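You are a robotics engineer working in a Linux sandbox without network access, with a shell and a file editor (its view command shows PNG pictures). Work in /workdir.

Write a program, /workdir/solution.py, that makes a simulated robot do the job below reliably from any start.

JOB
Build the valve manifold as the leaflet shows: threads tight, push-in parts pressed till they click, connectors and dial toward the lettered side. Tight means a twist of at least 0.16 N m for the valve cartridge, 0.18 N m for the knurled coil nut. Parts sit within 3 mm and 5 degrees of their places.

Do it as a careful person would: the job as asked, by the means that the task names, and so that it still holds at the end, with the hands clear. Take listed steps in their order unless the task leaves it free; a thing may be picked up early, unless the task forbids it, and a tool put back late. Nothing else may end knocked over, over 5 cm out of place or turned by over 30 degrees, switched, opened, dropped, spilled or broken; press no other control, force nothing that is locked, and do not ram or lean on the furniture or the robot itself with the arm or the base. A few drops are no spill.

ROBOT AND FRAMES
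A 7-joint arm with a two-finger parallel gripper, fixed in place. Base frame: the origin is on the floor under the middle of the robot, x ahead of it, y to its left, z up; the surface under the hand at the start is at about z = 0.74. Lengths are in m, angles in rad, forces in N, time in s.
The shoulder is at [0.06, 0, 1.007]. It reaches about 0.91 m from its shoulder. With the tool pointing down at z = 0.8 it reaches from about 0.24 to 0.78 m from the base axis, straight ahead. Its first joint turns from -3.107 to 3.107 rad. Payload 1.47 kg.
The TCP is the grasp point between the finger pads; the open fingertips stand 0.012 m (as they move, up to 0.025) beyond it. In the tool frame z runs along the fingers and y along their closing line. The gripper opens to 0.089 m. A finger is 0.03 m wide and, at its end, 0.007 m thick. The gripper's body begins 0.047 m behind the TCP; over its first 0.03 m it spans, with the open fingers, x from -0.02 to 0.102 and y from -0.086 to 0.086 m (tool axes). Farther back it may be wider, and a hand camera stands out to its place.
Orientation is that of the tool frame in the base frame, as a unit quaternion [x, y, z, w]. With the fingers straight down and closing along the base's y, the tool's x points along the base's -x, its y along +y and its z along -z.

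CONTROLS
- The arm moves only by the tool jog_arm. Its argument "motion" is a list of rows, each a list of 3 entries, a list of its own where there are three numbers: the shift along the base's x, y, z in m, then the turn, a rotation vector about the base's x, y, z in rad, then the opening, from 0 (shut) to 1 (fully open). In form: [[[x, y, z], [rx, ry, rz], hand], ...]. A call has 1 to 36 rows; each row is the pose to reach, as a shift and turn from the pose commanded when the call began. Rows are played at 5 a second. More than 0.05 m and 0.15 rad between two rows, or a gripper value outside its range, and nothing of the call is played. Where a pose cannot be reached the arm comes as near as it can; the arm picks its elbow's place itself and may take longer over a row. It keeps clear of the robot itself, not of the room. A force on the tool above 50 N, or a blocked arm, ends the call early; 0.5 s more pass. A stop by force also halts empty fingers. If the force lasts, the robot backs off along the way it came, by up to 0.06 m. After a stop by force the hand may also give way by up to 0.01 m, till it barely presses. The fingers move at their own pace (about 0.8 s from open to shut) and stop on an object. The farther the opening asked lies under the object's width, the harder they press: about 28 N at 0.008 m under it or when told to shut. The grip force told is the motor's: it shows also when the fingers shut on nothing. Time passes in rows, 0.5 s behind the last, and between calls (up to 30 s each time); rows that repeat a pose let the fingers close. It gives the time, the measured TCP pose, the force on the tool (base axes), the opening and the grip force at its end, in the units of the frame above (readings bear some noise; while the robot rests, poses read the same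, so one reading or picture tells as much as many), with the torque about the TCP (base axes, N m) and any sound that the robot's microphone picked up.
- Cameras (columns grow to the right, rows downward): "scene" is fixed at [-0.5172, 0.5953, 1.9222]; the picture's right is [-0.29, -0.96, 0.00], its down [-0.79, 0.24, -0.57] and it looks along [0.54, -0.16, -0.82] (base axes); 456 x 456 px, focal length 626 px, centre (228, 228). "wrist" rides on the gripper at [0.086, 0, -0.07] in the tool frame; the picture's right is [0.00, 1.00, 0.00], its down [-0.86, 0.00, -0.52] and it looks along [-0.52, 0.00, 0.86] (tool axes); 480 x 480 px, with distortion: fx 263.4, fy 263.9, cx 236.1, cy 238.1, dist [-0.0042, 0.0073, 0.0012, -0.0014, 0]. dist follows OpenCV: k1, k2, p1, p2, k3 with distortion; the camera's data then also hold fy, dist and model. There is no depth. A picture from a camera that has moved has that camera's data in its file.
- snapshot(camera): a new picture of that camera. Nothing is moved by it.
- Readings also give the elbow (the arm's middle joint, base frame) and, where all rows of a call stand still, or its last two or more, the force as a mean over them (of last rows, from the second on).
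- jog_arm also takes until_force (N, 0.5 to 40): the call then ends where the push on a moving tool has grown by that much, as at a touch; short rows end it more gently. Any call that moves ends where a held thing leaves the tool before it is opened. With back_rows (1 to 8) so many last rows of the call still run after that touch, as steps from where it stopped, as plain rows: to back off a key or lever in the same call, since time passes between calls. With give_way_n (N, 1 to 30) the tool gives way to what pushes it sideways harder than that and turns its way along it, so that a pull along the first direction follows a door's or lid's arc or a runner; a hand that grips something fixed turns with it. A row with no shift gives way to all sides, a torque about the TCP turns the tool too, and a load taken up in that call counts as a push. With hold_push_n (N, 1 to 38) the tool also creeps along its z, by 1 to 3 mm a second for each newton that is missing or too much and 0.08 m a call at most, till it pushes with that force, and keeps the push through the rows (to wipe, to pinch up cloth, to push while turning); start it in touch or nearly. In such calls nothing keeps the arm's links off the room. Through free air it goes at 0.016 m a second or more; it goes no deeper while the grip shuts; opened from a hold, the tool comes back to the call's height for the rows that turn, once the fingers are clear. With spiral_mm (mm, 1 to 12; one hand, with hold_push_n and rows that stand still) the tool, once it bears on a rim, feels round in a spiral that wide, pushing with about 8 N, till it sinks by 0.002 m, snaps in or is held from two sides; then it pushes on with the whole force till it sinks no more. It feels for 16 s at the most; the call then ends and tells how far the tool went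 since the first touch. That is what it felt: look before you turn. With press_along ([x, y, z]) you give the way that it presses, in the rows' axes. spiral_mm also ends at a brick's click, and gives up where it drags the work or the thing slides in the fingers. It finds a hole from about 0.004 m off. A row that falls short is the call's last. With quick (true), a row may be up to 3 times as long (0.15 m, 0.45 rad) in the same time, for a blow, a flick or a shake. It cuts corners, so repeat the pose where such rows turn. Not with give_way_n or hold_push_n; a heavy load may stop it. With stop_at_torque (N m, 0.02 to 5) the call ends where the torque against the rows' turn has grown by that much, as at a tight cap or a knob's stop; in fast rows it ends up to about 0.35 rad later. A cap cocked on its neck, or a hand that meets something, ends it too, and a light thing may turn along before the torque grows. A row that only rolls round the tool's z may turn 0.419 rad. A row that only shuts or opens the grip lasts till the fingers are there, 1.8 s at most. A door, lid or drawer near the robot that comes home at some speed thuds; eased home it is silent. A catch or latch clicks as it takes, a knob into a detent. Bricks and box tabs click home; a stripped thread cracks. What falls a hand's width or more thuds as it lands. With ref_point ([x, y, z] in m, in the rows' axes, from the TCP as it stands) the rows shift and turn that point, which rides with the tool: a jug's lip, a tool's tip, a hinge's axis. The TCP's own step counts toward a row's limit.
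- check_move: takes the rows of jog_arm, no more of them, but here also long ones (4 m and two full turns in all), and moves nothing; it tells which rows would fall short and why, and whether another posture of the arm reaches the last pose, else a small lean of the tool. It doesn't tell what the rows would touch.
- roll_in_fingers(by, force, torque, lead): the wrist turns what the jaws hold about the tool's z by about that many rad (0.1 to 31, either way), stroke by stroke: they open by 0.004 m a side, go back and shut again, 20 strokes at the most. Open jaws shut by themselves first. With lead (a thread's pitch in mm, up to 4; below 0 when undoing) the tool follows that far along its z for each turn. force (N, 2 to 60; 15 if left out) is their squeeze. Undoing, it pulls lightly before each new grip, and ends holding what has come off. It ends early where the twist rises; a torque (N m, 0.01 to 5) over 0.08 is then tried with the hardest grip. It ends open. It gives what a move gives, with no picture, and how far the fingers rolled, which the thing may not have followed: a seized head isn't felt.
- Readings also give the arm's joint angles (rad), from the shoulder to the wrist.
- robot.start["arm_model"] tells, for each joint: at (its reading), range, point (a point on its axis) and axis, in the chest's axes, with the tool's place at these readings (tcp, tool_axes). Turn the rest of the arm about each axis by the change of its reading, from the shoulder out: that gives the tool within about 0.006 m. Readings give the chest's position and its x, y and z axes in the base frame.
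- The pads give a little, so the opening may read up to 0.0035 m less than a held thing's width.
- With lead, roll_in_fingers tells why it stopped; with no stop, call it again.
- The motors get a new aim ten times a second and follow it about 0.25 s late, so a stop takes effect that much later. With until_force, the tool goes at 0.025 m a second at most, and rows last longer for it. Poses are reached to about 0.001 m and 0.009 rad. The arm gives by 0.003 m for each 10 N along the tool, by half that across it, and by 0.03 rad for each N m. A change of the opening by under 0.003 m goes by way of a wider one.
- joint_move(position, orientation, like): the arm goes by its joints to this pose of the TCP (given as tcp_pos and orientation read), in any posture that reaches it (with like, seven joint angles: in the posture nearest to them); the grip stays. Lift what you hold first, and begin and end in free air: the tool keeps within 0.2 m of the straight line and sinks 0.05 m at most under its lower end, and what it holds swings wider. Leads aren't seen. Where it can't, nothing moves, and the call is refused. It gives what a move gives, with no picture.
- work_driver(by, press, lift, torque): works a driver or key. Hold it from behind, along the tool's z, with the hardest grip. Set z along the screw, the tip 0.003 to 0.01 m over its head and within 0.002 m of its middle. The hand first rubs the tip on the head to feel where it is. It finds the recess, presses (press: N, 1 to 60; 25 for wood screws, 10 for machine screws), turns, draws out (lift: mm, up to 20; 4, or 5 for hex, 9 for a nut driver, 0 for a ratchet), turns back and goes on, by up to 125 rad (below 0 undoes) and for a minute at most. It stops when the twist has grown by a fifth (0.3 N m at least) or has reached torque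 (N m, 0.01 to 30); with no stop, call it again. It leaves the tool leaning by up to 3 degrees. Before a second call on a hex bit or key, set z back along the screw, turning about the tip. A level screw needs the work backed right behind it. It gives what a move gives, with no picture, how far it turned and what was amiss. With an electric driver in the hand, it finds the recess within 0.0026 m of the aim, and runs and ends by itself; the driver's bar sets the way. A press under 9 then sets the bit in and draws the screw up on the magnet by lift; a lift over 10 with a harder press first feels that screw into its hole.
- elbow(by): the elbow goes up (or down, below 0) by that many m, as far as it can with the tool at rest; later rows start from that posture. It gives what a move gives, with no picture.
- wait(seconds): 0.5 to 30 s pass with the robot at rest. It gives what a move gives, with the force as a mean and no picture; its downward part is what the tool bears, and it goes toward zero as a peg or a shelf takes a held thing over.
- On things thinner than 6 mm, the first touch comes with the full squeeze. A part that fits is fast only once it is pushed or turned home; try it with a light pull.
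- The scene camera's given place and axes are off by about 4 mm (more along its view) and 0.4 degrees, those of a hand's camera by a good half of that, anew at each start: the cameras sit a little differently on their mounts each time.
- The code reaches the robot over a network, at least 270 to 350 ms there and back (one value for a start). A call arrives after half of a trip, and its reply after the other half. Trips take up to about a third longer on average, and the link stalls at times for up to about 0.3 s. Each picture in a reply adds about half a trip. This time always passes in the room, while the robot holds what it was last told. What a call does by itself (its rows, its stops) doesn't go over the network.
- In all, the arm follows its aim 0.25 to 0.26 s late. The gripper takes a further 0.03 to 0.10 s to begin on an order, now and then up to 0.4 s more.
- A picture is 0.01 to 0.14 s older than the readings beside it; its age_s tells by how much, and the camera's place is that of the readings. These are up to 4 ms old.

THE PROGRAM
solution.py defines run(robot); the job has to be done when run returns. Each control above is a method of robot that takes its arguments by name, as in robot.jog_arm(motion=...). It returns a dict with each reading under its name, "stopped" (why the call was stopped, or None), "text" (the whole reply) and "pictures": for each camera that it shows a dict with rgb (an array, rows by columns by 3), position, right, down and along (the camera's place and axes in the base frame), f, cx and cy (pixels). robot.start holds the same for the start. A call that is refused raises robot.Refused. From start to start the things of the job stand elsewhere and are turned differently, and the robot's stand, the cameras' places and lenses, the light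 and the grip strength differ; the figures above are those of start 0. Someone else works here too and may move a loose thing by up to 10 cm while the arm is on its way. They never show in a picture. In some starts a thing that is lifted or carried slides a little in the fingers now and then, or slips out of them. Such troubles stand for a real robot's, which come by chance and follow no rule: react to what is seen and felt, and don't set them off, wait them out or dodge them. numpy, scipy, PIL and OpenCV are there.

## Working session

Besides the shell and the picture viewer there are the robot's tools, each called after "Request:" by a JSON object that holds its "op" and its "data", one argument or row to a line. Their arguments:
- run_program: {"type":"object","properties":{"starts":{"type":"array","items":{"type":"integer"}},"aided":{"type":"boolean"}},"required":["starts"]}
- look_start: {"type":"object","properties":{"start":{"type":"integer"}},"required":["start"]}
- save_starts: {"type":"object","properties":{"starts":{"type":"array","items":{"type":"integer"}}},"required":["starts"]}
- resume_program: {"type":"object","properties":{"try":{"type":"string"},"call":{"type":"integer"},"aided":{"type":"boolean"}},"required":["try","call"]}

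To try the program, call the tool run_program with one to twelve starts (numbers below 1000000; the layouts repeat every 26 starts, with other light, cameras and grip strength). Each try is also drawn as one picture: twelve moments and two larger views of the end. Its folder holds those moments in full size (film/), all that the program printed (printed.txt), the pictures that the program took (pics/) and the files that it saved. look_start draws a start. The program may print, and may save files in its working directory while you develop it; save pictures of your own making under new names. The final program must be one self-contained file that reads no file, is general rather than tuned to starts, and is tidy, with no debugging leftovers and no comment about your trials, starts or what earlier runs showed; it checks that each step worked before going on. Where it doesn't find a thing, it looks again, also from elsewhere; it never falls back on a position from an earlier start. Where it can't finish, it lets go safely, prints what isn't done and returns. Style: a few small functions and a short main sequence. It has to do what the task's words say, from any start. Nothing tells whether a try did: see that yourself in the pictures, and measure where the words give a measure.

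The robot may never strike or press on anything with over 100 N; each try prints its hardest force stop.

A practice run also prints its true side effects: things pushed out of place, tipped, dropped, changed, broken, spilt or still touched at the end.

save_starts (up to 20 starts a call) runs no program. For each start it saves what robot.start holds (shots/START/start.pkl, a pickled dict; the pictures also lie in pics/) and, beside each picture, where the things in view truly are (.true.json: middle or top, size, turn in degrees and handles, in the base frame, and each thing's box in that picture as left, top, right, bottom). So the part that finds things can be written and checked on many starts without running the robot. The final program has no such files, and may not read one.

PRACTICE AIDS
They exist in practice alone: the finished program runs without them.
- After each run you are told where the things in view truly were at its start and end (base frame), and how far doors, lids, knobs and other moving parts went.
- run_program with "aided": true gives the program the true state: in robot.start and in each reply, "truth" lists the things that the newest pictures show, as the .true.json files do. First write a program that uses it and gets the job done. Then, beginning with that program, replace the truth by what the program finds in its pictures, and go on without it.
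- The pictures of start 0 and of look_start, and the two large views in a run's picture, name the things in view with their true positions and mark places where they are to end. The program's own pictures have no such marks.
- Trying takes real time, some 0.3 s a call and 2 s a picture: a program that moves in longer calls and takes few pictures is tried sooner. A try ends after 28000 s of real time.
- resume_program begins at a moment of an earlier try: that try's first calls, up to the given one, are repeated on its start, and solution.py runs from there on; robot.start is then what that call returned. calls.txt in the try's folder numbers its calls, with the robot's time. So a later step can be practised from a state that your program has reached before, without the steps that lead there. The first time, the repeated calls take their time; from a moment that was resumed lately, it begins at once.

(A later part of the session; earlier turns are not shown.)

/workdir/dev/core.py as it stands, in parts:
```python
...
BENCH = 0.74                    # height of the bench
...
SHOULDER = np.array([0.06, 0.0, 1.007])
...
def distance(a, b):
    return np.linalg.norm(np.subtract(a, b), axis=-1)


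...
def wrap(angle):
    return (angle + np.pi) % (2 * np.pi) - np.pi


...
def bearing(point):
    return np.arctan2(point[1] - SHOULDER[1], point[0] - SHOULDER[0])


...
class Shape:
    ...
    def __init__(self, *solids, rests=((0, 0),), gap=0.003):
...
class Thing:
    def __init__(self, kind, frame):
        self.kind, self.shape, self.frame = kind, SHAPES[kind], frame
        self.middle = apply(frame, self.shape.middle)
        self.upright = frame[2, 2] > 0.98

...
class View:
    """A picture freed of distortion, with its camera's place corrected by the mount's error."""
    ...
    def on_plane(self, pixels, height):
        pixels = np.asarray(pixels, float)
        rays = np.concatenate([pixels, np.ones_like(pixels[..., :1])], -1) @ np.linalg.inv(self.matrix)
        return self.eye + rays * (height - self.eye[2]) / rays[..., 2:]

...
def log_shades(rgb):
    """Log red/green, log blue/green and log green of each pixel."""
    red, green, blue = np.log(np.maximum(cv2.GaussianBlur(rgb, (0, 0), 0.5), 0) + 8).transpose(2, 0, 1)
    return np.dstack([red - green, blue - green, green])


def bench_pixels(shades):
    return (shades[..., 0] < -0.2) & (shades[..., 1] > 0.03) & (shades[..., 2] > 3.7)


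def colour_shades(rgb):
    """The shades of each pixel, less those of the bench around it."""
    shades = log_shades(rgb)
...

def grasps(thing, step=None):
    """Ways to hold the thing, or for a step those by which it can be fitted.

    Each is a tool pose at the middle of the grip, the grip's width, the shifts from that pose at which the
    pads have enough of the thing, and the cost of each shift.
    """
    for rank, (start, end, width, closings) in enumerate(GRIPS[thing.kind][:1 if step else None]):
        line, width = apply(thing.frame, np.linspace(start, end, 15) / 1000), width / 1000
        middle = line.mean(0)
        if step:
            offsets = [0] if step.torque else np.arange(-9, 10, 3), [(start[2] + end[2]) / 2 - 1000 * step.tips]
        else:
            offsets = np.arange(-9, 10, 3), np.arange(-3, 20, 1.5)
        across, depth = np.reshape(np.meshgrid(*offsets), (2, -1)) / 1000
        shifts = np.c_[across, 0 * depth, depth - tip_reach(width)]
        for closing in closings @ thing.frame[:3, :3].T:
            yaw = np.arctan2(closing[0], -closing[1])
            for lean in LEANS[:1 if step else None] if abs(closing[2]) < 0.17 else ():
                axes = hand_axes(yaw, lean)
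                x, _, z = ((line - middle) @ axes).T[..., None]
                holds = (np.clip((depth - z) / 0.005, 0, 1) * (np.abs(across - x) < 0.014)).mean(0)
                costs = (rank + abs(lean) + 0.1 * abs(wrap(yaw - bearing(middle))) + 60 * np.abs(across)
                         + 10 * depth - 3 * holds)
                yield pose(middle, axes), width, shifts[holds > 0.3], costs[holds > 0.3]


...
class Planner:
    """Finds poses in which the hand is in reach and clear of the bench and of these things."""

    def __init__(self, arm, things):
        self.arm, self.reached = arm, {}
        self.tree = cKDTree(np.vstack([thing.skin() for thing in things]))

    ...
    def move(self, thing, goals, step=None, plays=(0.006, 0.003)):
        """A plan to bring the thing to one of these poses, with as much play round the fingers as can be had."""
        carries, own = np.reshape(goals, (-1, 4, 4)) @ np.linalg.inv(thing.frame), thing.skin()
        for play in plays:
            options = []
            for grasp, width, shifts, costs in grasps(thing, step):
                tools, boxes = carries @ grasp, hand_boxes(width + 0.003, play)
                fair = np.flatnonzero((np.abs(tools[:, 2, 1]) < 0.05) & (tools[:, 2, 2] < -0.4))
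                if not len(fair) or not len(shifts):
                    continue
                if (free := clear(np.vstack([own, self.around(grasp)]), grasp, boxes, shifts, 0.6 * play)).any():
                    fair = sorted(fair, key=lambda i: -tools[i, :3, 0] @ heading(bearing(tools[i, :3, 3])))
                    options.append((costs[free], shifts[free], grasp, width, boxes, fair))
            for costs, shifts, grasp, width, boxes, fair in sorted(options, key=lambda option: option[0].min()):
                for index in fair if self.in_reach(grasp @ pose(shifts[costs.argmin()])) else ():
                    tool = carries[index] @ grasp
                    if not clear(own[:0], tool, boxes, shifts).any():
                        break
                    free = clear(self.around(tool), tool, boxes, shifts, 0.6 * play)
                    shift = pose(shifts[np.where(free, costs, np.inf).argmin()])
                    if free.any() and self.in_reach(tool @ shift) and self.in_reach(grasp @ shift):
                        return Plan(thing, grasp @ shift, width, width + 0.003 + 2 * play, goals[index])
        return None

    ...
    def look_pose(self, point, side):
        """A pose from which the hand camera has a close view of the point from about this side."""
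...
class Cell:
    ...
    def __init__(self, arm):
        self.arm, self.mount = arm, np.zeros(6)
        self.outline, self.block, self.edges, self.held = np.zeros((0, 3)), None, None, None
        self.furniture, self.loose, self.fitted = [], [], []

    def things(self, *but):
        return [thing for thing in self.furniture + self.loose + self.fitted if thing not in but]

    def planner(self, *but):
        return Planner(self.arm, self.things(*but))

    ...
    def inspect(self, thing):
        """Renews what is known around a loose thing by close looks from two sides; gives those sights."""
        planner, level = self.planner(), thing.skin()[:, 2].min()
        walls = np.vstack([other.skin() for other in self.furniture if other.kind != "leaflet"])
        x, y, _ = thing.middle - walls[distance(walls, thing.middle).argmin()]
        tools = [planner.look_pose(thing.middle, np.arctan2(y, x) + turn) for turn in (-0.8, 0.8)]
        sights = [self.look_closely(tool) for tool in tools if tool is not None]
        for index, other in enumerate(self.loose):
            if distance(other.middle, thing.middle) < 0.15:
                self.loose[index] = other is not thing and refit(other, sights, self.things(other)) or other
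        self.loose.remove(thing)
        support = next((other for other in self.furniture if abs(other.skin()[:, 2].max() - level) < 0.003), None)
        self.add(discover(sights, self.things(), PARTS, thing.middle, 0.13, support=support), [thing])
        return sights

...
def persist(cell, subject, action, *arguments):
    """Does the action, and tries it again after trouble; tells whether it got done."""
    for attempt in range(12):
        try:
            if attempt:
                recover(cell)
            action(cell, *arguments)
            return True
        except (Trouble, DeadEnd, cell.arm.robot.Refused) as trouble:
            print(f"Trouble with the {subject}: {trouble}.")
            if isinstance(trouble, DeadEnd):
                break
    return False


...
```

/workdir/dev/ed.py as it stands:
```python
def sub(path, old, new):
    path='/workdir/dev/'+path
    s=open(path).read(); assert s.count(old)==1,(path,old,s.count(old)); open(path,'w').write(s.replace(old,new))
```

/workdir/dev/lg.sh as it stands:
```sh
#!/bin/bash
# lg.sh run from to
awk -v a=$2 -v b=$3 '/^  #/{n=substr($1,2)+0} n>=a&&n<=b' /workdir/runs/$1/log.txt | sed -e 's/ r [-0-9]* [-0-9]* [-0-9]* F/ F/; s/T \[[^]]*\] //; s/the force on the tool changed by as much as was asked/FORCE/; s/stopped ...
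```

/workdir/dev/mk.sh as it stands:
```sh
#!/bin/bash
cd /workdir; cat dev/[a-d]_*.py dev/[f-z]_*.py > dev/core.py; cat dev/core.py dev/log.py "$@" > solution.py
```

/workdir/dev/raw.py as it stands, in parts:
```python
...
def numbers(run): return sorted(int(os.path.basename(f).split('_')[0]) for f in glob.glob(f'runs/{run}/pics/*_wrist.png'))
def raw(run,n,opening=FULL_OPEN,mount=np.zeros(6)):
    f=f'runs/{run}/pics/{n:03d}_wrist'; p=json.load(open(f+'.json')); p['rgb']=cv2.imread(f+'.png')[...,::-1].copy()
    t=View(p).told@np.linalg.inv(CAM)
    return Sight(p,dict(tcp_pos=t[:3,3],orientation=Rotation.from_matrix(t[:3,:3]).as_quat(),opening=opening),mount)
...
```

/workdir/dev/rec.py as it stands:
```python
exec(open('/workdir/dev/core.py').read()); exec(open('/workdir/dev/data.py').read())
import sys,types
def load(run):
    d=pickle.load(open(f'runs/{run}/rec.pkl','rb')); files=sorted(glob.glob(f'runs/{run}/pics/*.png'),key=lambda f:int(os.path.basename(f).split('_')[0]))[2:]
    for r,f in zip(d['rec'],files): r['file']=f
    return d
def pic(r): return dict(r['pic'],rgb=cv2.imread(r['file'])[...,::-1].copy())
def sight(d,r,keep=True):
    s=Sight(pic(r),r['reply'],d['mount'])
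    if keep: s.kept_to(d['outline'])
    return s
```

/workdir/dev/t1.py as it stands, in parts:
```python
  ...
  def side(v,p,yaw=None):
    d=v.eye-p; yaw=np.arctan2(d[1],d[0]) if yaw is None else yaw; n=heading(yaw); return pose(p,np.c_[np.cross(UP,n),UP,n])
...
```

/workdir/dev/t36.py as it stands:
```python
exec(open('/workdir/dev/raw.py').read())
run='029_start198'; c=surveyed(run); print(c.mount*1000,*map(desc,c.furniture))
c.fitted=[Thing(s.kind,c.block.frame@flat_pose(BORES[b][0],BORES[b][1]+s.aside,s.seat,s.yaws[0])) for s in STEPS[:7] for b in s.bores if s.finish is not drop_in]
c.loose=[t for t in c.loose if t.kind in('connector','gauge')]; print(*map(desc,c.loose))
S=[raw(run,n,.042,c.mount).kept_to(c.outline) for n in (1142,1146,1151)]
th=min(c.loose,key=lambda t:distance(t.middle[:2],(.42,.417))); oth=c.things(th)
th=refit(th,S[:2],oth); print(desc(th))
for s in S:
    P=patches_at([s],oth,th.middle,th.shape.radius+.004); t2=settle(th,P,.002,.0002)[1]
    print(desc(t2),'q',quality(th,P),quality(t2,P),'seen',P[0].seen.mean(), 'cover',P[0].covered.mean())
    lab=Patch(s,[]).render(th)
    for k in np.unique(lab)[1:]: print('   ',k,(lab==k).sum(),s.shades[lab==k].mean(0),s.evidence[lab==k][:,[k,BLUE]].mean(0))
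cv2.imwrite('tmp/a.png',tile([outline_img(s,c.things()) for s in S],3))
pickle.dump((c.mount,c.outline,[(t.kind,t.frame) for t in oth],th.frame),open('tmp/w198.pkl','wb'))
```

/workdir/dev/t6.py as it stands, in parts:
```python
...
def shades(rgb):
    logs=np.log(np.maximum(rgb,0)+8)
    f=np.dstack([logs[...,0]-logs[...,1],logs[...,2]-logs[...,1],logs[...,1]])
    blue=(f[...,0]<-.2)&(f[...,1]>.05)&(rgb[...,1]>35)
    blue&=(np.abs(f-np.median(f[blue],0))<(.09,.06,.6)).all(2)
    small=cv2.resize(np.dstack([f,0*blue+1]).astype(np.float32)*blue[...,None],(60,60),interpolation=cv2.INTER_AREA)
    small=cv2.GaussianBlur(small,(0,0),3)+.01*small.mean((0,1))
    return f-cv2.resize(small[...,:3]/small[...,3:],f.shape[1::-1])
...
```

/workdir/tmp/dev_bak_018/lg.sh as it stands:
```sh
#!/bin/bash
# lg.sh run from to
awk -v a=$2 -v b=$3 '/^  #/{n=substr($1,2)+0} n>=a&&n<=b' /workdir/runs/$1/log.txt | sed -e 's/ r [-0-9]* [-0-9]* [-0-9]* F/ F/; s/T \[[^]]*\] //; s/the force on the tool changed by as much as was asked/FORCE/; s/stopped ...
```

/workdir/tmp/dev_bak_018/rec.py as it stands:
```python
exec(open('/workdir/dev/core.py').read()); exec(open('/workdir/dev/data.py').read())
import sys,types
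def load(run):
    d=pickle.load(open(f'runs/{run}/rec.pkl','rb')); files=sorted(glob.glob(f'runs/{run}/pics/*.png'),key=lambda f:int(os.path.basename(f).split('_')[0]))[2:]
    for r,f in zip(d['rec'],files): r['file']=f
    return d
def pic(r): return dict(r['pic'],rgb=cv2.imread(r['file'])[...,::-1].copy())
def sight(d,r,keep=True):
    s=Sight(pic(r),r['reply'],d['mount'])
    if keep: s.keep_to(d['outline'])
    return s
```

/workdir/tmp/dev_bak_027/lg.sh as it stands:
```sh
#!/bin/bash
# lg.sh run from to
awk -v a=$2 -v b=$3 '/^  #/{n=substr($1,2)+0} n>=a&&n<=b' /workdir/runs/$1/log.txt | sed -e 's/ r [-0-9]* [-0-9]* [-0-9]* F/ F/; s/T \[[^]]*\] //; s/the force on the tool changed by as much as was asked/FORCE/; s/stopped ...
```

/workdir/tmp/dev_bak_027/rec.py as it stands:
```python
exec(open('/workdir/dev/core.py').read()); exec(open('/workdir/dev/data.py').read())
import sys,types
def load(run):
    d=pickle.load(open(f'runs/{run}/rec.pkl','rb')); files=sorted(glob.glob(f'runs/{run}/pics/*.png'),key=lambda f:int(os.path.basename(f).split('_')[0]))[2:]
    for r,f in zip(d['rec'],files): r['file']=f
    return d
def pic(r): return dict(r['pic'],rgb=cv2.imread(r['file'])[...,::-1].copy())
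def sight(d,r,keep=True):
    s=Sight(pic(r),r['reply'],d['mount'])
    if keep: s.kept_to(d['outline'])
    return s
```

```bash
cd /workdir; cat > dev/t38.py <<'EOF'
exec(open('/workdir/dev/raw.py').read())
from multiprocessing import Pool
def rule(s,q):
    b=s[...,1]-s[...,0]; b=b*((s[...,2]>3.7)&(b<0.85))
    return b>max(np.quantile(b,q)-.18,.15)
def one(run):
    ns=numbers(run); R={q:[] for q in (.97,.985)}; SH={q:[] for q in R}
    for n in ns:
        s=log_shades(cv2.imread(f'runs/{run}/pics/{n:03d}_wrist.png')[...,::-1].astype(np.float32))[::3,::3]
        for q in R:
            m=rule(s,q); R[q].append(np.median(s[m],0) if m.any() else np.zeros(3)); SH[q].append(m.mean())
    out=run
    for q in R:
        a=np.array(R[q]); ref=np.median(a,0); e=np.abs(a-ref)[:,:2].max(1)
        out+=f' | q{q} ref {ref[:2]} bad {[ns[i] for i in np.flatnonzero(e>.05)][:4]} max {e.max():.2f} minshare {min(SH[q]):.2f}'
    return out
if __name__=='__main__':
    runs=sorted(os.path.basename(f) for a in sys.argv[1:] for f in glob.glob(f'runs/{a}*'))
    with Pool(2) as P:
        for m in P.imap(one,runs): print(m,flush=True)
EOF
python dev/t38.py 017 020 023 026 027 028 029
```

```text
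017_start104 | q0.97 ref [-0.373  0.188] bad [] max 0.03 minshare 0.34 | q0.985 ref [-0.373  0.188] bad [] max 0.03 minshare 0.34
017_start106 | q0.97 ref [-0.335  0.196] bad [] max 0.03 minshare 0.27 | q0.985 ref [-0.335  0.196] bad [] max 0.03 minshare 0.27
017_start107 | q0.97 ref [-0.345  0.172] bad [] max 0.03 minshare 0.26 | q0.985 ref [-0.345  0.172] bad [] max 0.03 minshare 0.26
017_start109 | q0.97 ref [-0.384  0.218] bad [] max 0.04 minshare 0.25 | q0.985 ref [-0.384  0.218] bad [] max 0.04 minshare 0.25
017_start110 | q0.97 ref [-0.408  0.223] bad [] max 0.03 minshare 0.28 | q0.985 ref [-0.408  0.223] bad [] max 0.03 minshare 0.28
017_start112 | q0.97 ref [-0.382  0.242] bad [] max 0.03 minshare 0.31 | q0.985 ref [-0.382  0.242] bad [] max 0.03 minshare 0.31
020_start105 | q0.97 ref [-0.384  0.218] bad [] max 0.02 minshare 0.30 | q0.985 ref [-0.384  0.218] bad [] max 0.02 minshare 0.29
020_start109 | q0.97 ref [-0.378  0.213] bad [] max 0.02 minshare 0.31 | q0.985 ref [-0.378  0.213] bad [] max 0.02 minshare 0.31
020_start110 | q0.97 ref [-0.398  0.217] bad [] max 0.02 minshare 0.31 | q0.985 ref [-0.398  0.217] bad [] max 0.02 minshare 0.30
020_start112 | q0.97 ref [-0.374  0.237] bad [] max 0.03 minshare 0.27 | q0.985 ref [-0.374  0.237] bad [] max 0.03 minshare 0.27
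020_start120 | q0.97 ref [-0.358  0.191] bad [] max 0.03 minshare 0.03 | q0.985 ref [-0.358  0.191] bad [] max 0.03 minshare 0.03
020_start128 | q0.97 ref [-0.379  0.214] bad [] max 0.03 minshare 0.27 | q0.985 ref [-0.379  0.214] bad [] max 0.03 minshare 0.27
023_start130 | q0.97 ref [-0.355  0.163] bad [] max 0.02 minshare 0.24 | q0.985 ref [-0.355  0.163] bad [] max 0.02 minshare 0.24
023_start131 | q0.97 ref [-0.355  0.162] bad [] max 0.02 minshare 0.30 | q0.985 ref [-0.355  0.162] bad [] max 0.02 minshare 0.29
023_start132 | q0.97 ref [-0.337  0.183] bad [] max 0.03 minshare 0.33 | q0.985 ref [-0.337  0.183] bad [] max 0.03 minshare 0.33
023_start133 | q0.97 ref [-0.354  0.187] bad [] max 0.03 minshare 0.33 | q0.985 ref [-0.354  0.187] bad [] max 0.03 minshare 0.33
023_start135 | q0.97 ref [-0.255  0.096] bad [] max 0.03 minshare 0.30 | q0.985 ref [-0.256  0.096] bad [] max 0.03 minshare 0.30
023_start146 | q0.97 ref [-0.348  0.184] bad [] max 0.03 minshare 0.05 | q0.985 ref [-0.348  0.184] bad [] max 0.03 minshare 0.03
026_start140 | q0.97 ref [-0.392  0.173] bad [] max 0.03 minshare 0.32 | q0.985 ref [-0.392  0.173] bad [] max 0.03 minshare 0.32
026_start141 | q0.97 ref [-0.311  0.172] bad [] max 0.03 minshare 0.28 | q0.985 ref [-0.311  0.172] bad [] max 0.03 minshare 0.28
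026_start142 | q0.97 ref [-0.389  0.209] bad [] max 0.04 minshare 0.29 | q0.985 ref [-0.389  0.209] bad [] max 0.04 minshare 0.29
026_start143 | q0.97 ref [-0.284  0.12 ] bad [] max 0.03 minshare 0.30 | q0.985 ref [-0.284  0.12 ] bad [] max 0.03 minshare 0.30
026_start144 | q0.97 ref [-0.267  0.121] bad [] max 0.02 minshare 0.31 | q0.985 ref [-0.267  0.121] bad [] max 0.02 minshare 0.31
026_start145 | q0.97 ref [-0.342  0.178] bad [] max 0.02 minshare 0.32 | q0.985 ref [-0.342  0.178] bad [] max 0.02 minshare 0.32
027_start147 | q0.97 ref [-0.434  0.202] bad [] max 0.04 minshare 0.20 | q0.985 ref [-0.434  0.202] bad [] max 0.04 minshare 0.20
027_start148 | q0.97 ref [-0.371  0.15 ] bad [] max 0.04 minshare 0.30 | q0.985 ref [-0.371  0.15 ] bad [] max 0.04 minshare 0.30
027_start149 | q0.97 ref [-0.399  0.228] bad [] max 0.03 minshare 0.23 | q0.985 ref [-0.399  0.228] bad [] max 0.03 minshare 0.23
027_start150 | q0.97 ref [-0.364  0.194] bad [] max 0.03 minshare 0.20 | q0.985 ref [-0.364  0.194] bad [] max 0.03 minshare 0.20
028_start151 | q0.97 ref [-0.321  0.176] bad [] max 0.03 minshare 0.18 | q0.985 ref [-0.321  0.176] bad [] max 0.03 minshare 0.18
028_start152 | q0.97 ref [-0.38  0.22] bad [] max 0.02 minshare 0.18 | q0.985 ref [-0.38  0.22] bad [] max 0.02 minshare 0.18
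028_start153 | q0.97 ref [-0.375  0.201] bad [] max 0.02 minshare 0.15 | q0.985 ref [-0.375  0.201] bad [] max 0.02 minshare 0.15
028_start155 | q0.97 ref [-0.406  0.182] bad [] max 0.03 minshare 0.15 | q0.985 ref [-0.406  0.182] bad [] max 0.03 minshare 0.15
029_start177 | q0.97 ref [-0.333  0.165] bad [] max 0.03 minshare 0.34 | q0.985 ref [-0.333  0.165] bad [] max 0.03 minshare 0.34
029_start178 | q0.97 ref [-0.319  0.188] bad [] max 0.02 minshare 0.33 | q0.985 ref [-0.319  0.188] bad [] max 0.02 minshare 0.33
029_start179 | q0.97 ref [-0.357  0.158] bad [] max 0.02 minshare 0.16 | q0.985 ref [-0.357  0.158] bad [] max 0.02 minshare 0.16
029_start181 | q0.97 ref [-0.391  0.213] bad [] max 0.03 minshare 0.25 | q0.985 ref [-0.391  0.213] bad [] max 0.03 minshare 0.25
029_start182 | q0.97 ref [-0.371  0.168] bad [] max 0.03 minshare 0.21 | q0.985 ref [-0.371  0.168] bad [] max 0.03 minshare 0.21
029_start184 | q0.97 ref [-0.257  0.087] bad [] max 0.03 minshare 0.31 | q0.985 ref [-0.257  0.087] bad [] max 0.03 minshare 0.30
029_start185 | q0.97 ref [-0.354  0.203] bad [] max 0.03 minshare 0.35 | q0.985 ref [-0.354  0.203] bad [] max 0.03 minshare 0.35
029_start189 | q0.97 ref [-0.363  0.195] bad [] max 0.02 minshare 0.25 | q0.985 ref [-0.363  0.195] bad [] max 0.02 minshare 0.25
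029_start191 | q0.97 ref [-0.298  0.127] bad [] max 0.02 minshare 0.31 | q0.985 ref [-0.298  0.127] bad [] max 0.02 minshare 0.31
029_start198 | q0.97 ref [-0.449  0.229] bad [26] max 0.15 minshare 0.08 | q0.985 ref [-0.449  0.229] bad [] max 0.04 minshare 0.03
```

```bash
cd /workdir; python - <<'EOF'
exec(open('/workdir/dev/ed.py').read())
print(open('/workdir/dev/ed.py').read())
sub('d_sight.py','''def bench_pixels(shades):
    return (shades[..., 0] < -0.2) & (shades[..., 1] > 0.03) & (shades[..., 2] > 3.7)
''','''def bench_pixels(shades):
    """Whatever the colour cast, the bench is the bluest thing in sight, but for the coils' narrow bands."""
    blueness = shades[..., 1] - shades[..., 0]
    blueness *= (shades[..., 2] > 3.7) & (blueness < 0.85)
    return blueness > max(np.quantile(blueness, 0.985) - 0.18, 0.15)
''')
EOF
dev/mk.sh; cp dev/core.py solution.py; python dev/t36.py
cat > dev/t39.py <<'EOF'
exec(open('/workdir/dev/raw.py').read())
def old(shades): return (shades[..., 0] < -0.2) & (shades[..., 1] > 0.03) & (shades[..., 2] > 3.7)
for f in sorted(glob.glob('runs/02[3-9]*/pics/*_scene.png')):
    if f.split('/')[-1].startswith('000'): continue
    p=json.load(open(f[:-4]+'.json')); p['rgb']=cv2.imread(f)[...,::-1].copy(); s=View(p); o=[]
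    for g in (old,bench_pixels):
        m=g(log_shades(s.rgb)); blue=s.on_plane(np.argwhere(m)[:,::-1],BENCH); o+=[round(m.mean(),3),round(bearing(blue[distance(blue,SHOULDER)<.85].mean(0)),2)]
    print(f.split('/')[1],*o,end=' | ')
EOF
python dev/t39.py
```

```text
def sub(path, old, new):
    path='/workdir/dev/'+path
    s=open(path).read(); assert s.count(old)==1,(path,old,s.count(old)); open(path,'w').write(s.replace(old,new))

[ 3.504  1.308  4.241 -1.656 -0.5   -0.035] block(0.4984 0.4705 0.761 yaw -45 tilt 0) rack(0.2680 0.6577 0.752 yaw 135 tilt 0) leaflet(0.7438 0.6443 0.876 yaw -50 tilt 0)
gauge(0.3294 0.3598 0.773 yaw -133 tilt 0) connector(0.4733 0.3462 0.757 yaw 81 tilt 0) connector(0.4198 0.4172 0.757 yaw 64 tilt 0)
connector(0.4198 0.4172 0.757 yaw 62 tilt 0)
connector(0.4198 0.4172 0.757 yaw 62 tilt 0) q 91.30252552391188 91.30252552391188 seen 0.9990746738225225 cover 0.1247339687239752
    5 467 [ 0.173 -0.172 -0.584] [96.835  0.   ]
    6 1343 [ 0.183 -0.158  0.176] [94.822  5.016]
    10 51 [ 0.286 -0.216  0.289] [80.039  0.   ]
connector(0.4198 0.4172 0.757 yaw 62 tilt 0) q 88.39269911504425 88.39269911504425 seen 0.9991666666666666 cover 0.14037037037037037
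    5 454 [ 0.176 -0.176 -0.596] [96.537  0.   ]
    6 1259 [ 0.185 -0.159  0.221] [92.086  5.58 ]
    10 95 [ 0.39  -0.317  0.231] [74.474  0.   ]
connector(0.4198 0.4172 0.757 yaw 62 tilt 0) q 87.39246119733924 87.39246119733924 seen 0.7073647717676341 cover 0.09209298191030713
    5 618 [ 0.151 -0.156 -0.756] [96.146  0.01 ]
    6 1527 [ 0.137 -0.134 -0.074] [95.561 10.088]
    10 110 [ 0.222 -0.173 -0.502] [64.918  0.   ]
023_start130 0.377 1.17 0.31 1.18 | 023_start131 0.286 1.16 0.247 1.19 | 023_start132 0.479 -0.17 0.46 -0.19 | 023_start133 0.394 0.52 0.373 0.52 | 023_start135 0.321 0.39 0.313 0.4 | 023_start146 0.322 1.07 0.282 1.1 | 025_start105 0.301 1.16 0.255 1.18 | 025_start109 0.251 0.6 0.223 0.63 | 026_start140 0.324 1.03 0.315 1.03 | 026_start141 0.346 1.1 0.337 1.1 | 026_start142 0.396 0.9 0.362 0.93 | 026_start143 0.339 0.32 0.335 0.33 | 026_start144 0.271 1.17 0.264 1.18 | 026_start145 0.388 0.41 0.37 0.41 | 027_start147 0.358 0.97 0.318 1.01 | 027_start148 0.375 0.49 0.372 0.5 | 027_start149 0.426 -0.14 0.419 -0.15 | 027_start150 0.355 0.4 0.347 0.4 | 028_start151 0.345 1.18 0.324 1.19 | 028_start152 0.34 1.1 0.333 1.1 | 028_start153 0.304 1.1 0.29 1.1 | 028_start155 0.365 0.55 0.337 0.53 | 029_start177 0.371 1.1 0.324 1.11 | 029_start178 0.451 0.58 0.437 0.57 | 029_start179 0.34 1.14 0.316 1.17 | 029_start181 0.51 1.09 0.289 1.14 | 029_start182 0.376 1.08 0.373 1.08 | 029_start184 0.283 0.65 0.278 0.66 | 029_start185 0.35 0.46 0.327 0.46 | 029_start189 0.447 0.52 0.383 0.5 | 029_start191 0.38 0.53 0.363 0.52 | 029_start198 0.59 0.53 0.327 0.49 | 
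```

```bash
cd /workdir; python - <<'EOF'
exec(open('/workdir/dev/ed.py').read())
sub('f_plan.py','''def grasps(thing, step=None):
    """Ways to hold the thing, or for a step those by which it can be fitted.
''','''def grasps(thing, side, step=None):
    """Ways to hold the thing, or for a step those by which it can be fitted; the camera is best toward this side.
''')
sub('f_plan.py','''costs = (rank + abs(lean) + 0.1 * abs(wrap(yaw - bearing(middle))) + 60 * np.abs(across)
                         + 10 * depth - 3 * holds)''','''costs = rank + abs(lean) + 0.1 * abs(wrap(yaw - side)) + 60 * np.abs(across) + 10 * depth - 3 * holds''')
sub('f_plan.py','''    def __init__(self, arm, things):
        self.arm, self.reached = arm, {}''','''    def __init__(self, arm, things, bias):
        self.arm, self.bias, self.reached = arm, bias, {}''')
sub('f_plan.py','in grasps(thing, step):','in grasps(thing, bearing(thing.middle) + self.bias, step):')
sub('g_cell.py','''        self.furniture, self.loose, self.fitted = [], [], []
''','''        self.furniture, self.loose, self.fitted = [], [], []
        self.bias = 0.0             # turns looks and grasps, so that what fails twice is tried in another way
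''')
sub('g_cell.py','Planner(self.arm, self.things(*but))','Planner(self.arm, self.things(*but), self.bias)')
sub('g_cell.py','''        tools = [planner.look_pose(thing.middle, np.arctan2(y, x) + turn) for turn in (-0.8, 0.8)]
''','''        side = np.arctan2(y, x) + 0.6 * np.sin(self.bias)
        tools = [planner.look_pose(thing.middle, side + turn) for turn in (-0.8, 0.8)]
''')
sub('h_job.py','''    for attempt in range(12):
        try:
''','''    for attempt in range(12):
        cell.bias = 2.4 * max(attempt - 1, 0)
        try:
''')
EOF
dev/mk.sh; awk 'length>120' dev/core.py; python -c "import ast;ast.parse(open('solution.py').read())"; grep -n "grasps(\|Planner(" dev/*.py | grep -v core.py | head -20
```

```text
dev/f_plan.py:30:def grasps(thing, side, step=None):
dev/f_plan.py:97:            for grasp, width, shifts, costs in grasps(thing, bearing(thing.middle) + self.bias, step):
dev/g_cell.py:17:        return Planner(self.arm, self.things(*but), self.bias)
dev/t21.py:8:for grasp,width,shifts,costs in grasps(part):
```

Request:
{"op": "run_program", "data": {
  "starts": [198,184,179,189,182]
}}

```text
start 198: the program ran to its end; ended at 1908 s after 786 calls; force stops 0; side effects: none; picture: runs/030_start198/film.png
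truly, at the start (base frame, m): gauze strainer middle [0.472, 0.248, 0.749], turned 169.0 degrees; solenoid coil middle [0.713, 0.089, 0.76], turned 45.0 degrees; gauze strainer middle [0.639, 0.353, 0.749], turned 155.0 degrees; solenoid coil middle [0.738, 0.309, 0.76], turned -142.0 degrees; steel poppet middle [0.537, 0.572, 0.751], turned -9.0 degrees; steel poppet middle [0.271, 0.508, 0.751], turned 161.0 degrees; valve cartridge middle [0.439, 0.748, 0.778], turned -57.0 degrees; knurled coil nut middle [0.53, 0.269, 0.747], turned -130.0 degrees; coil connector middle [0.42, 0.417, 0.757], turned -28.0 degrees; valve cartridge middle [0.246, 0.469, 0.778], turned 5.0 degrees; knurled coil nut middle [0.632, 0.125, 0.747], turned -86.0 degrees; coil connector middle [0.473, 0.346, 0.757], turned -9.0 degrees; brass bung middle [0.226, 0.556, 0.752], turned -156.0 degrees; brass bung middle [0.091, 0.651, 0.752], turned 2.0 degrees; red dust stopper middle [0.407, 0.685, 0.751], turned -73.0 degrees; red dust stopper middle [0.168, 0.546, 0.751], turned -52.0 degrees
truly, at the end (base frame, m): solenoid coil middle [0.507, 0.481, 0.814], turned -45.0 degrees; solenoid coil middle [0.453, 0.535, 0.814], turned -45.0 degrees; valve cartridge middle [0.517, 0.491, 0.804], turned -73.0 degrees; knurled coil nut middle [0.463, 0.545, 0.842], turned -156.0 degrees; coil connector middle [0.439, 0.521, 0.832], turned 135.0 degrees; valve cartridge middle [0.463, 0.545, 0.804], turned -5.0 degrees; knurled coil nut middle [0.517, 0.491, 0.842], turned -107.0 degrees; coil connector middle [0.492, 0.467, 0.832], turned -45.0 degrees; brass bung middle [0.507, 0.414, 0.784], turned 176.0 degrees; brass bung middle [0.539, 0.381, 0.784], turned -33.0 degrees; red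 dust stopper middle [0.442, 0.479, 0.785], turned -147.0 degrees; red dust stopper middle [0.474, 0.446, 0.785], turned -88.0 degrees; red dust stopper middle [0.409, 0.511, 0.785], turned -29.0 degrees; small pressure gauge middle [0.573, 0.435, 0.803], turned -45.0 degrees; machined manifold block middle [0.499, 0.47, 0.761], turned -45.0 degrees; leaflet middle [0.746, 0.645, 0.873], turned -50.0 degrees
put cartridge 1>1 161; put poppet 1>1 224; put stopper 1>1 413; put coil 1>1 497; gauge 7 # 743 Trouble with the gauge: the part is no longer where it was.
The manifold is built.
clock 1908.0 calls 786 MB 256 cpu 123

start 184: the program ran to its end; ended at 1844 s after 783 calls; force stops 0; side effects: none; picture: runs/030_start184/film.png
truly, at the start (base frame, m): gauze strainer middle [0.552, -0.272, 0.749], turned 109.0 degrees; solenoid coil middle [0.375, -0.094, 0.76], turned 76.0 degrees; gauze strainer middle [0.288, -0.088, 0.749], turned -60.0 degrees; solenoid coil middle [0.602, -0.001, 0.76], turned 36.0 degrees; steel poppet middle [0.574, 0.362, 0.751], turned -52.0 degrees; steel poppet middle [0.62, 0.186, 0.751], turned -105.0 degrees; valve cartridge middle [0.41, 0.111, 0.751], turned -179.0 degrees; knurled coil nut middle [0.452, -0.294, 0.747], turned -7.0 degrees; coil connector middle [0.375, -0.164, 0.757], turned -64.0 degrees; valve cartridge middle [0.369, 0.001, 0.778], turned 57.0 degrees; knurled coil nut middle [0.329, -0.25, 0.747], turned -125.0 degrees; coil connector middle [0.427, -0.172, 0.757], turned 74.0 degrees; brass bung middle [0.351, 0.469, 0.752], turned 87.0 degrees; brass bung middle [0.314, 0.323, 0.752], turned -76.0 degrees; red dust stopper middle [0.607, 0.285, 0.751], turned -165.0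 degrees; red dust stopper middle [0.354, 0.148, 0.751], turned 30.0 degrees
truly, at the end (base frame, m): solenoid coil middle [0.498, 0.033, 0.814], turned -90.0 degrees; solenoid coil middle [0.498, 0.109, 0.814], turned -90.0 degrees; valve cartridge middle [0.513, 0.033, 0.804], turned -151.0 degrees; knurled coil nut middle [0.513, 0.033, 0.842], turned -47.0 degrees; coil connector middle [0.478, 0.033, 0.832], turned -90.0 degrees; valve cartridge middle [0.513, 0.109, 0.804], turned 72.0 degrees; knurled coil nut middle [0.513, 0.109, 0.842], turned -136.0 degrees; coil connector middle [0.478, 0.109, 0.832], turned 90.0 degrees; brass bung middle [0.451, -0.061, 0.784], turned 14.0 degrees; brass bung middle [0.451, -0.015, 0.784], turned -124.0 degrees; red dust stopper middle [0.451, 0.077, 0.785], turned 179.0 degrees; red dust stopper middle [0.451, 0.123, 0.785], turned 31.0 degrees; red dust stopper middle [0.451, 0.031, 0.785], turned 107.0 degrees; small pressure gauge middle [0.513, -0.047, 0.803], turned -90.0 degrees; machined manifold block middle [0.485, 0.031, 0.761], turned -90.0 degrees; leaflet middle [0.777, 0.067, 0.873], turned -87.0 degrees
put strainer 1>1 38; put cartridge -0>-0 152; put cartridge -0>1 174; put cartridge -0>-0 208; put cartridge -0>1 233; poppet 3 # 294 Trouble with the poppet: the part does not come with the fingers.
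The manifold is built.
clock 1844.1 calls 783 MB 255 cpu 128

start 179: the program ran to its end; ended at 1503 s after 619 calls; force stops 0; side effects: none; picture: runs/030_start179/film.png
truly, at the start (base frame, m): gauze strainer middle [0.586, 0.104, 0.749], turned -86.0 degrees; solenoid coil middle [0.735, 0.274, 0.76], turned 132.0 degrees; gauze strainer middle [0.406, 0.214, 0.749], turned -165.0 degrees; solenoid coil middle [0.516, 0.16, 0.76], turned -40.0 degrees; steel poppet middle [0.022, 0.579, 0.751], turned -45.0 degrees; steel poppet middle [0.363, 0.275, 0.751], turned -128.0 degrees; valve cartridge middle [0.479, 0.507, 0.778], turned 103.0 degrees; knurled coil nut middle [0.767, 0.119, 0.747], turned 116.0 degrees; coil connector middle [0.579, 0.314, 0.757], turned 8.0 degrees; valve cartridge middle [0.11, 0.49, 0.778], turned 88.0 degrees; knurled coil nut middle [0.443, 0.245, 0.747], turned -10.0 degrees; coil connector middle [0.35, 0.228, 0.757], turned 3.0 degrees; brass bung middle [0.068, 0.583, 0.752], turned 38.0 degrees; brass bung middle [0.317, 0.286, 0.752], turned -40.0 degrees; red dust stopper middle [0.15, 0.736, 0.751], turned 2.0 degrees; red dust stopper middle [0.023, 0.676, 0.751], turned -57.0 degrees
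truly, at the end (base frame, m): solenoid coil middle [0.516, 0.16, 0.76], turned -40.0 degrees; valve cartridge middle [0.393, 0.475, 0.804], turned 90.0 degrees; knurled coil nut middle [0.767, 0.119, 0.747], turned 116.0 degrees; coil connector middle [0.579, 0.314, 0.757], turned 8.0 degrees; valve cartridge middle [0.446, 0.421, 0.804], turned -136.0 degrees; knurled coil nut middle [0.443, 0.245, 0.747], turned -10.0 degrees; coil connector middle [0.35, 0.228, 0.757], turned 3.0 degrees; brass bung middle [0.469, 0.31, 0.784], turned 0.0 degrees; brass bung middle [0.436, 0.343, 0.784], turned -42.0 degrees; red dust stopper middle [0.15, 0.736, 0.751], turned 2.0 degrees; red dust stopper middle [0.023, 0.676, 0.751], turned -57.0 degrees; red dust stopper middle [0.339, 0.441, 0.785], turned -142.0 degrees; small pressure gauge middle [0.35, 0.62, 0.773], turned -16.0 degrees; valve parts rack middle [0.182, 0.601, 0.752], turned -46.0 degrees; leaflet middle [0.543, 0.653, 0.873], turned -50.0 degrees
survey differs ['cartridge'] lack ['gauge']
drag stopper(0.1501 0.7342 0.751 yaw 76 tilt 0) 321
stopper 1 # 321 Trouble with the stopper: the fingers cannot get at the stopper.
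drag stopper(0.1501 0.7345 0.751 yaw -2 tilt 0) 348
stopper 1 # 348 Trouble with the stopper: the fingers cannot get at the stopper.
drag stopper(0.1502 0.7346 0.751 yaw -7 tilt 0) 375
stopper 1 # 375 Trouble with the stopper: the fingers cannot get at the stopper.
drag stopper(0.1499 0.7348 0.751 yaw 60 tilt 0) 402
stopper 1 # 402 Trouble with the stopper: the fingers cannot get at the stopper.
drag stopper(0.1499 0.7345 0.751 yaw 86 tilt 0) 429
stopper 1 # 429 Trouble with the stopper: the fingers cannot get at the stopper.
drag stopper(0.1501 0.7344 0.751 yaw 164 tilt 0) 456
stopper 1 # 456 Trouble with the stopper: the fingers cannot get at the stopper.
drag stopper(0.1502 0.7342 0.751 yaw 62 tilt 0) 483
stopper 1 # 483 Trouble with the stopper: the fingers cannot get at the stopper.
drag stopper(0.1502 0.7345 0.751 yaw 132 tilt 0) 510
stopper 1 # 510 Trouble with the stopper: the fingers cannot get at the stopper.
drag stopper(0.1502 0.7345 0.751 yaw 78 tilt 0) 537
stopper 1 # 537 Trouble with the stopper: the fingers cannot get at the stopper.
drag stopper(0.1499 0.7346 0.751 yaw 30 tilt 0) 564
stopper 1 # 564 Trouble with the stopper: the fingers cannot get at the stopper.
drag stopper(0.1500 0.7344 0.751 yaw 25 tilt 0) 591
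stopper 1 # 591 Trouble with the stopper: the fingers cannot get at the stopper.
drag stopper(0.1502 0.7346 0.751 yaw -18 tilt 0) 618
stopper 1 # 618 Trouble with the stopper: the fingers cannot get at the stopper.
Not fitted: stopper, stopper, coil, coil, nut, nut, connector, connector, gauge
clock 1502.9 calls 619 MB 255 cpu 345

start 189: the program ran to its end; ended at 1310 s after 609 calls; force stops 0; side effects: coil0 on the floor; picture: runs/030_start189/film.png
truly, at the start (base frame, m): gauze strainer middle [0.531, 0.106, 0.749], turned -110.0 degrees; solenoid coil middle [0.432, 0.172, 0.76], turned 101.0 degrees; gauze strainer middle [0.512, 0.051, 0.749], turned 41.0 degrees; solenoid coil middle [0.707, 0.063, 0.76], turned 44.0 degrees; steel poppet middle [0.412, 0.578, 0.751], turned 65.0 degrees; steel poppet middle [0.622, 0.375, 0.751], turned -142.0 degrees; valve cartridge middle [0.263, 0.301, 0.778], turned -118.0 degrees; knurled coil nut middle [0.578, 0.059, 0.747], turned 84.0 degrees; coil connector middle [0.677, 0.288, 0.757], turned 94.0 degrees; valve cartridge middle [0.524, 0.514, 0.778], turned 62.0 degrees; knurled coil nut middle [0.739, 0.161, 0.747], turned 117.0 degrees; coil connector middle [0.557, 0.391, 0.757], turned -135.0 degrees; brass bung middle [0.535, 0.457, 0.752], turned -89.0 degrees; brass bung middle [0.298, 0.264, 0.752], turned -91.0 degrees; red dust stopper middle [0.159, 0.716, 0.751], turned 177.0 degrees; red dust stopper middle [0.175, 0.496, 0.751], turned 45.0 degrees
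truly, at the end (base frame, m): solenoid coil middle [0.418, 0.428, 0.814], turned -42.0 degrees; valve cartridge middle [0.481, 0.385, 0.804], turned -134.0 degrees; knurled coil nut middle [0.578, 0.059, 0.747], turned 84.0 degrees; coil connector middle [0.677, 0.288, 0.757], turned 94.0 degrees; valve cartridge middle [0.428, 0.439, 0.804], turned -125.0 degrees; knurled coil nut middle [0.739, 0.161, 0.747], turned 117.0 degrees; brass bung middle [0.472, 0.308, 0.784], turned -104.0 degrees; brass bung middle [0.504, 0.275, 0.784], turned -114.0 degrees; red dust stopper middle [0.439, 0.34, 0.785], turned 146.0 degrees; red dust stopper middle [0.407, 0.373, 0.785], turned 33.0 degrees; red dust stopper middle [0.374, 0.405, 0.785], turned 124.0 degrees
stopper 0 # 309 Trouble with the stopper: the part does not come with the fingers.
put stopper 1>1 405; coil 5 # 458 Trouble with the coil: the part slipped in the fingers.
coil 5 # 497 Trouble with the coil: the part slipped in the fingers.
coil 6 # 608 Trouble with the coil: no coil is found.
Not fitted: coil, nut, nut, connector, connector, gauge
clock 1309.8 calls 609 MB 255 cpu 185

start 182: the program ran to its end; ended at 1888 s after 787 calls; force stops 0; side effects: none; picture: runs/030_start182/film.png
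truly, at the start (base frame, m): gauze strainer middle [0.45, 0.144, 0.749], turned -8.0 degrees; solenoid coil middle [0.469, 0.493, 0.76], turned 174.0 degrees; gauze strainer middle [0.095, 0.411, 0.749], turned -5.0 degrees; solenoid coil middle [0.274, 0.316, 0.76], turned 63.0 degrees; steel poppet middle [0.009, 0.516, 0.751], turned 146.0 degrees; steel poppet middle [0.182, 0.382, 0.751], turned -1.0 degrees; valve cartridge middle [0.108, 0.768, 0.778], turned -30.0 degrees; knurled coil nut middle [0.618, 0.091, 0.747], turned -61.0 degrees; coil connector middle [0.492, 0.303, 0.757], turned 9.0 degrees; valve cartridge middle [0.231, 0.682, 0.751], turned 128.0 degrees; knurled coil nut middle [0.316, 0.198, 0.747], turned -139.0 degrees; coil connector middle [0.244, 0.227, 0.757], turned -138.0 degrees; brass bung middle [0.172, 0.706, 0.752], turned -110.0 degrees; brass bung middle [-0.071, 0.628, 0.752], turned -120.0 degrees; red dust stopper middle [0.071, 0.514, 0.751], turned 91.0 degrees; red dust stopper middle [0.055, 0.448, 0.751], turned -68.0 degrees
truly, at the end (base frame, m): solenoid coil middle [0.329, 0.446, 0.814], turned -45.0 degrees; solenoid coil middle [0.276, 0.5, 0.814], turned -46.0 degrees; valve cartridge middle [0.286, 0.51, 0.804], turned 2.0 degrees; knurled coil nut middle [0.34, 0.456, 0.842], turned -67.0 degrees; coil connector middle [0.261, 0.486, 0.832], turned -45.0 degrees; valve cartridge middle [0.34, 0.456, 0.804], turned -151.0 degrees; knurled coil nut middle [0.286, 0.51, 0.842], turned 37.0 degrees; coil connector middle [0.315, 0.432, 0.832], turned 135.0 degrees; brass bung middle [0.33, 0.379, 0.784], turned -69.0 degrees; brass bung middle [0.362, 0.346, 0.784], turned -170.0 degrees; red dust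 stopper middle [0.297, 0.411, 0.785], turned 68.0 degrees; red dust stopper middle [0.265, 0.444, 0.785], turned -109.0 degrees; red dust stopper middle [0.232, 0.476, 0.785], turned -98.0 degrees; small pressure gauge middle [0.396, 0.4, 0.803], turned -45.0 degrees; machined manifold block middle [0.322, 0.435, 0.761], turned -45.0 degrees; leaflet middle [0.517, 0.669, 0.873], turned -46.0 degrees
put cartridge 1>1 98; put cartridge -0>-0 160; put cartridge -0>1 184; cartridge 6 # 186 Trouble with the cartridge: the part slipped in the fingers.
put cartridge -0>1 217; put bung 1>1 334; stopper 1 # 464 Trouble with the stopper: the part does not come with the fingers.
The manifold is built.
clock 1888.2 calls 787 MB 255 cpu 159
```

```bash
cd /workdir; ls runs | tail -5; head -24 runs/030_start179/log.txt | cut -c1-160 | tail -3; grep -n "SURVEY" -A 22 runs/030_start179/log.txt | cut -c1-260; dev/lg.sh 030_start179 314 350 | grep -v "look<\|swing<" | cut -c1-600 | head -30
```

```text
030_start179
030_start182
030_start184
030_start189
030_start198
  #22   34.3 bend<go<swing<travel [0.6379, 0.0597, 1.0224] e -0.4 1.8 0.4 r -2 1 -2 F [0.6, -0.1, 0.0] T [0.04, -0.01, 0.01] w 0.0889 0.0  
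  #23 picture look<look_over<sweep<survey
CAL [0.40387242 0.37467339] -44.93185572718633 0.13998034905637857
25:SURVEY cpu 36 [-1.2 -1.7  0.7 -2.   0.  -2.6] block(0.4279 0.3987 0.761 yaw -45 tilt 0) leaflet(0.5392 0.6524 0.876 yaw -50 tilt 0) rack(0.1820 0.6000 0.752 yaw 134 tilt 0)
26-     coil(0.7362 0.2741 0.760 yaw 42 tilt 0) 
27-     coil(0.5163 0.1579 0.760 yaw -130 tilt 0) 
28-     connector(0.5790 0.3129 0.757 yaw 100 tilt 0) 
29-     connector(0.3504 0.2272 0.757 yaw 94 tilt 0) 
30-     cartridge(0.4787 0.5066 0.778 yaw 47 tilt 0) 
31-     nut(0.4430 0.2437 0.747 yaw 69 tilt 0) 
32-     cartridge(0.3512 0.6209 0.778 yaw 118 tilt 0) 
33-     cartridge(0.1098 0.4885 0.778 yaw 84 tilt 0) 
34-     strainer(0.4059 0.2125 0.749 yaw -7 tilt 0) 
35-     bung(0.3176 0.2854 0.752 yaw 47 tilt 0) 
36-     stopper(0.1640 0.4299 0.751 yaw 43 tilt 0) 
37-     stopper(0.0230 0.6750 0.751 yaw 84 tilt 0) 
38-     bung(0.0678 0.5819 0.752 yaw 70 tilt 0) 
39-     nut(0.7685 0.1171 0.747 yaw 19 tilt 0) 
40-     stopper(0.1499 0.7346 0.751 yaw 161 tilt 0) 
41-     strainer(0.5863 0.1029 0.749 yaw -142 tilt 0) 
42-     poppet(0.3627 0.2731 0.751 yaw 115 tilt 0) 
43-     poppet(0.0223 0.5780 0.751 yaw 9 tilt 0) 
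44-FIT strainer 5
45-  #24   66.9 bend<go<swing<travel [0.4049, 0.2146, 0.93] e -1.0 2.1 0.0 r 0 0 -1 F [-0.2, 0.0, -0.1] T [0.01, -0.01, -0.01] w 0.0889 0.0  
46-  #25   69.1 jog<go<through<travel [0.4059, 0.212, 0.8595] e 0.0 -0.5 0.5 r 0 0 -1 F [-0.2, -1.4, 0.0] T [0.01, -0.04, 0.01] w 0.0889 0.1  
47-  #26 picture look<look_closely<inspect<find
  #314  755.0 travel [0.1492, 0.7062, 0.8567] e 2.6 -1.4 -1.4 F [0.1, 0.0, 0.0] w 0.0338 0.1  
  #316  757.4 travel [0.1491, 0.7064, 0.9401] e 2.5 -1.2 0.2 F [-0.1, 0.4, 0.5] w 0.0338 0.2  
  #317  759.0 travel [0.1347, 0.5944, 0.9394] e 1.8 -1.2 -0.5 F [0.2, -1.2, -0.3] w 0.0338 0.1  
  #319  764.2 travel [0.1481, 0.7086, 0.9407] e 1.5 1.0 0.8 F [-0.3, 0.2, 0.2] w 0.0338 0.0  
  #320  766.6 travel [0.1477, 0.7069, 0.8586] e 1.1 -0.7 0.5 F [0.6, -0.1, -0.8] w 0.0338 0.1  
INSPECT stopper(0.1499 0.7346 0.751 yaw 161 tilt 0) 2 -> stopper(0.1501 0.7342 0.751 yaw 76 tilt 0) 
DRAG stopper(0.1501 0.7342 0.751 yaw 76 tilt 0)
TROUBLE the fingers cannot get at the stopper
  #322  776.7 travel [0.1468, 0.7061, 0.938] e 0.2 -1.5 -1.9 F [-0.9, 0.5, -0.5] w 0.0338 0.0  
  #323  778.1 travel [0.1322, 0.5933, 0.939] e -0.7 -2.3 -0.9 F [0.2, -0.8, -0.5] w 0.0338 0.0  
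  #326  782.3 travel [0.1433, 0.5751, 1.0219] e 1.4 -0.0 -0.1 F [0.2, 0.8, -1.0] w 0.0338 0.1  
SEARCH coil(0.7357 0.2744 0.760 yaw 41 tilt 0) coil(0.5150 0.1584 0.760 yaw -130 tilt 0) connector(0.5789 0.3128 0.757 yaw 99 tilt 0) connector(0.3501 0.2275 0.757 yaw 89 tilt 0) gauge(0.3499 0.6193 0.773 yaw -
FIT stopper 1
  #340  822.5 travel [0.1482, 0.7067, 0.9405] e 1.3 -0.9 0.6 F [0.2, 0.0, -0.4] w 0.0338 0.1  
  #341  824.9 travel [0.1456, 0.7081, 0.858] e -1.3 0.5 -0.1 F [0.4, 0.4, 0.1] w 0.0338 0.3  
  #343  827.1 travel [0.1453, 0.708, 0.9381] e -1.6 0.4 -1.8 F [-0.5, 0.4, -0.7] w 0.0338 0.2  
  #344  828.7 travel [0.133, 0.5957, 0.9395] e -0.1 0.2 -0.4 F [0.2, 0.2, -0.6] w 0.0338 0.1  
  #346  833.1 travel [0.1467, 0.7078, 0.9393] e -0.2 0.2 -0.6 F [-1.1, 0.9, -0.1] w 0.0338 0.0  
  #347  834.8 travel [0.1486, 0.7087, 0.8585] e 1.7 1.1 0.4 F [0.4, 0.3, -0.3] w 0.0338 0.0  
INSPECT stopper(0.1502 0.7346 0.751 yaw -10 tilt 0) 2 -> stopper(0.1501 0.7345 0.751 yaw -2 tilt 0) 
DRAG stopper(0.1501 0.7345 0.751 yaw -2 tilt 0)
TROUBLE the fingers cannot get at the stopper
  #349  844.3 travel [0.1472, 0.7076, 0.941] e 0.3 -0.0 1.1 F [0.5, -0.6, 0.6] w 0.0338 0.1  
  #350  845.9 travel [0.133, 0.5952, 0.9393] e -0.1 -0.3 -0.6 F [0.4, 0.4, 0.3] w 0.0338 0.0  
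```

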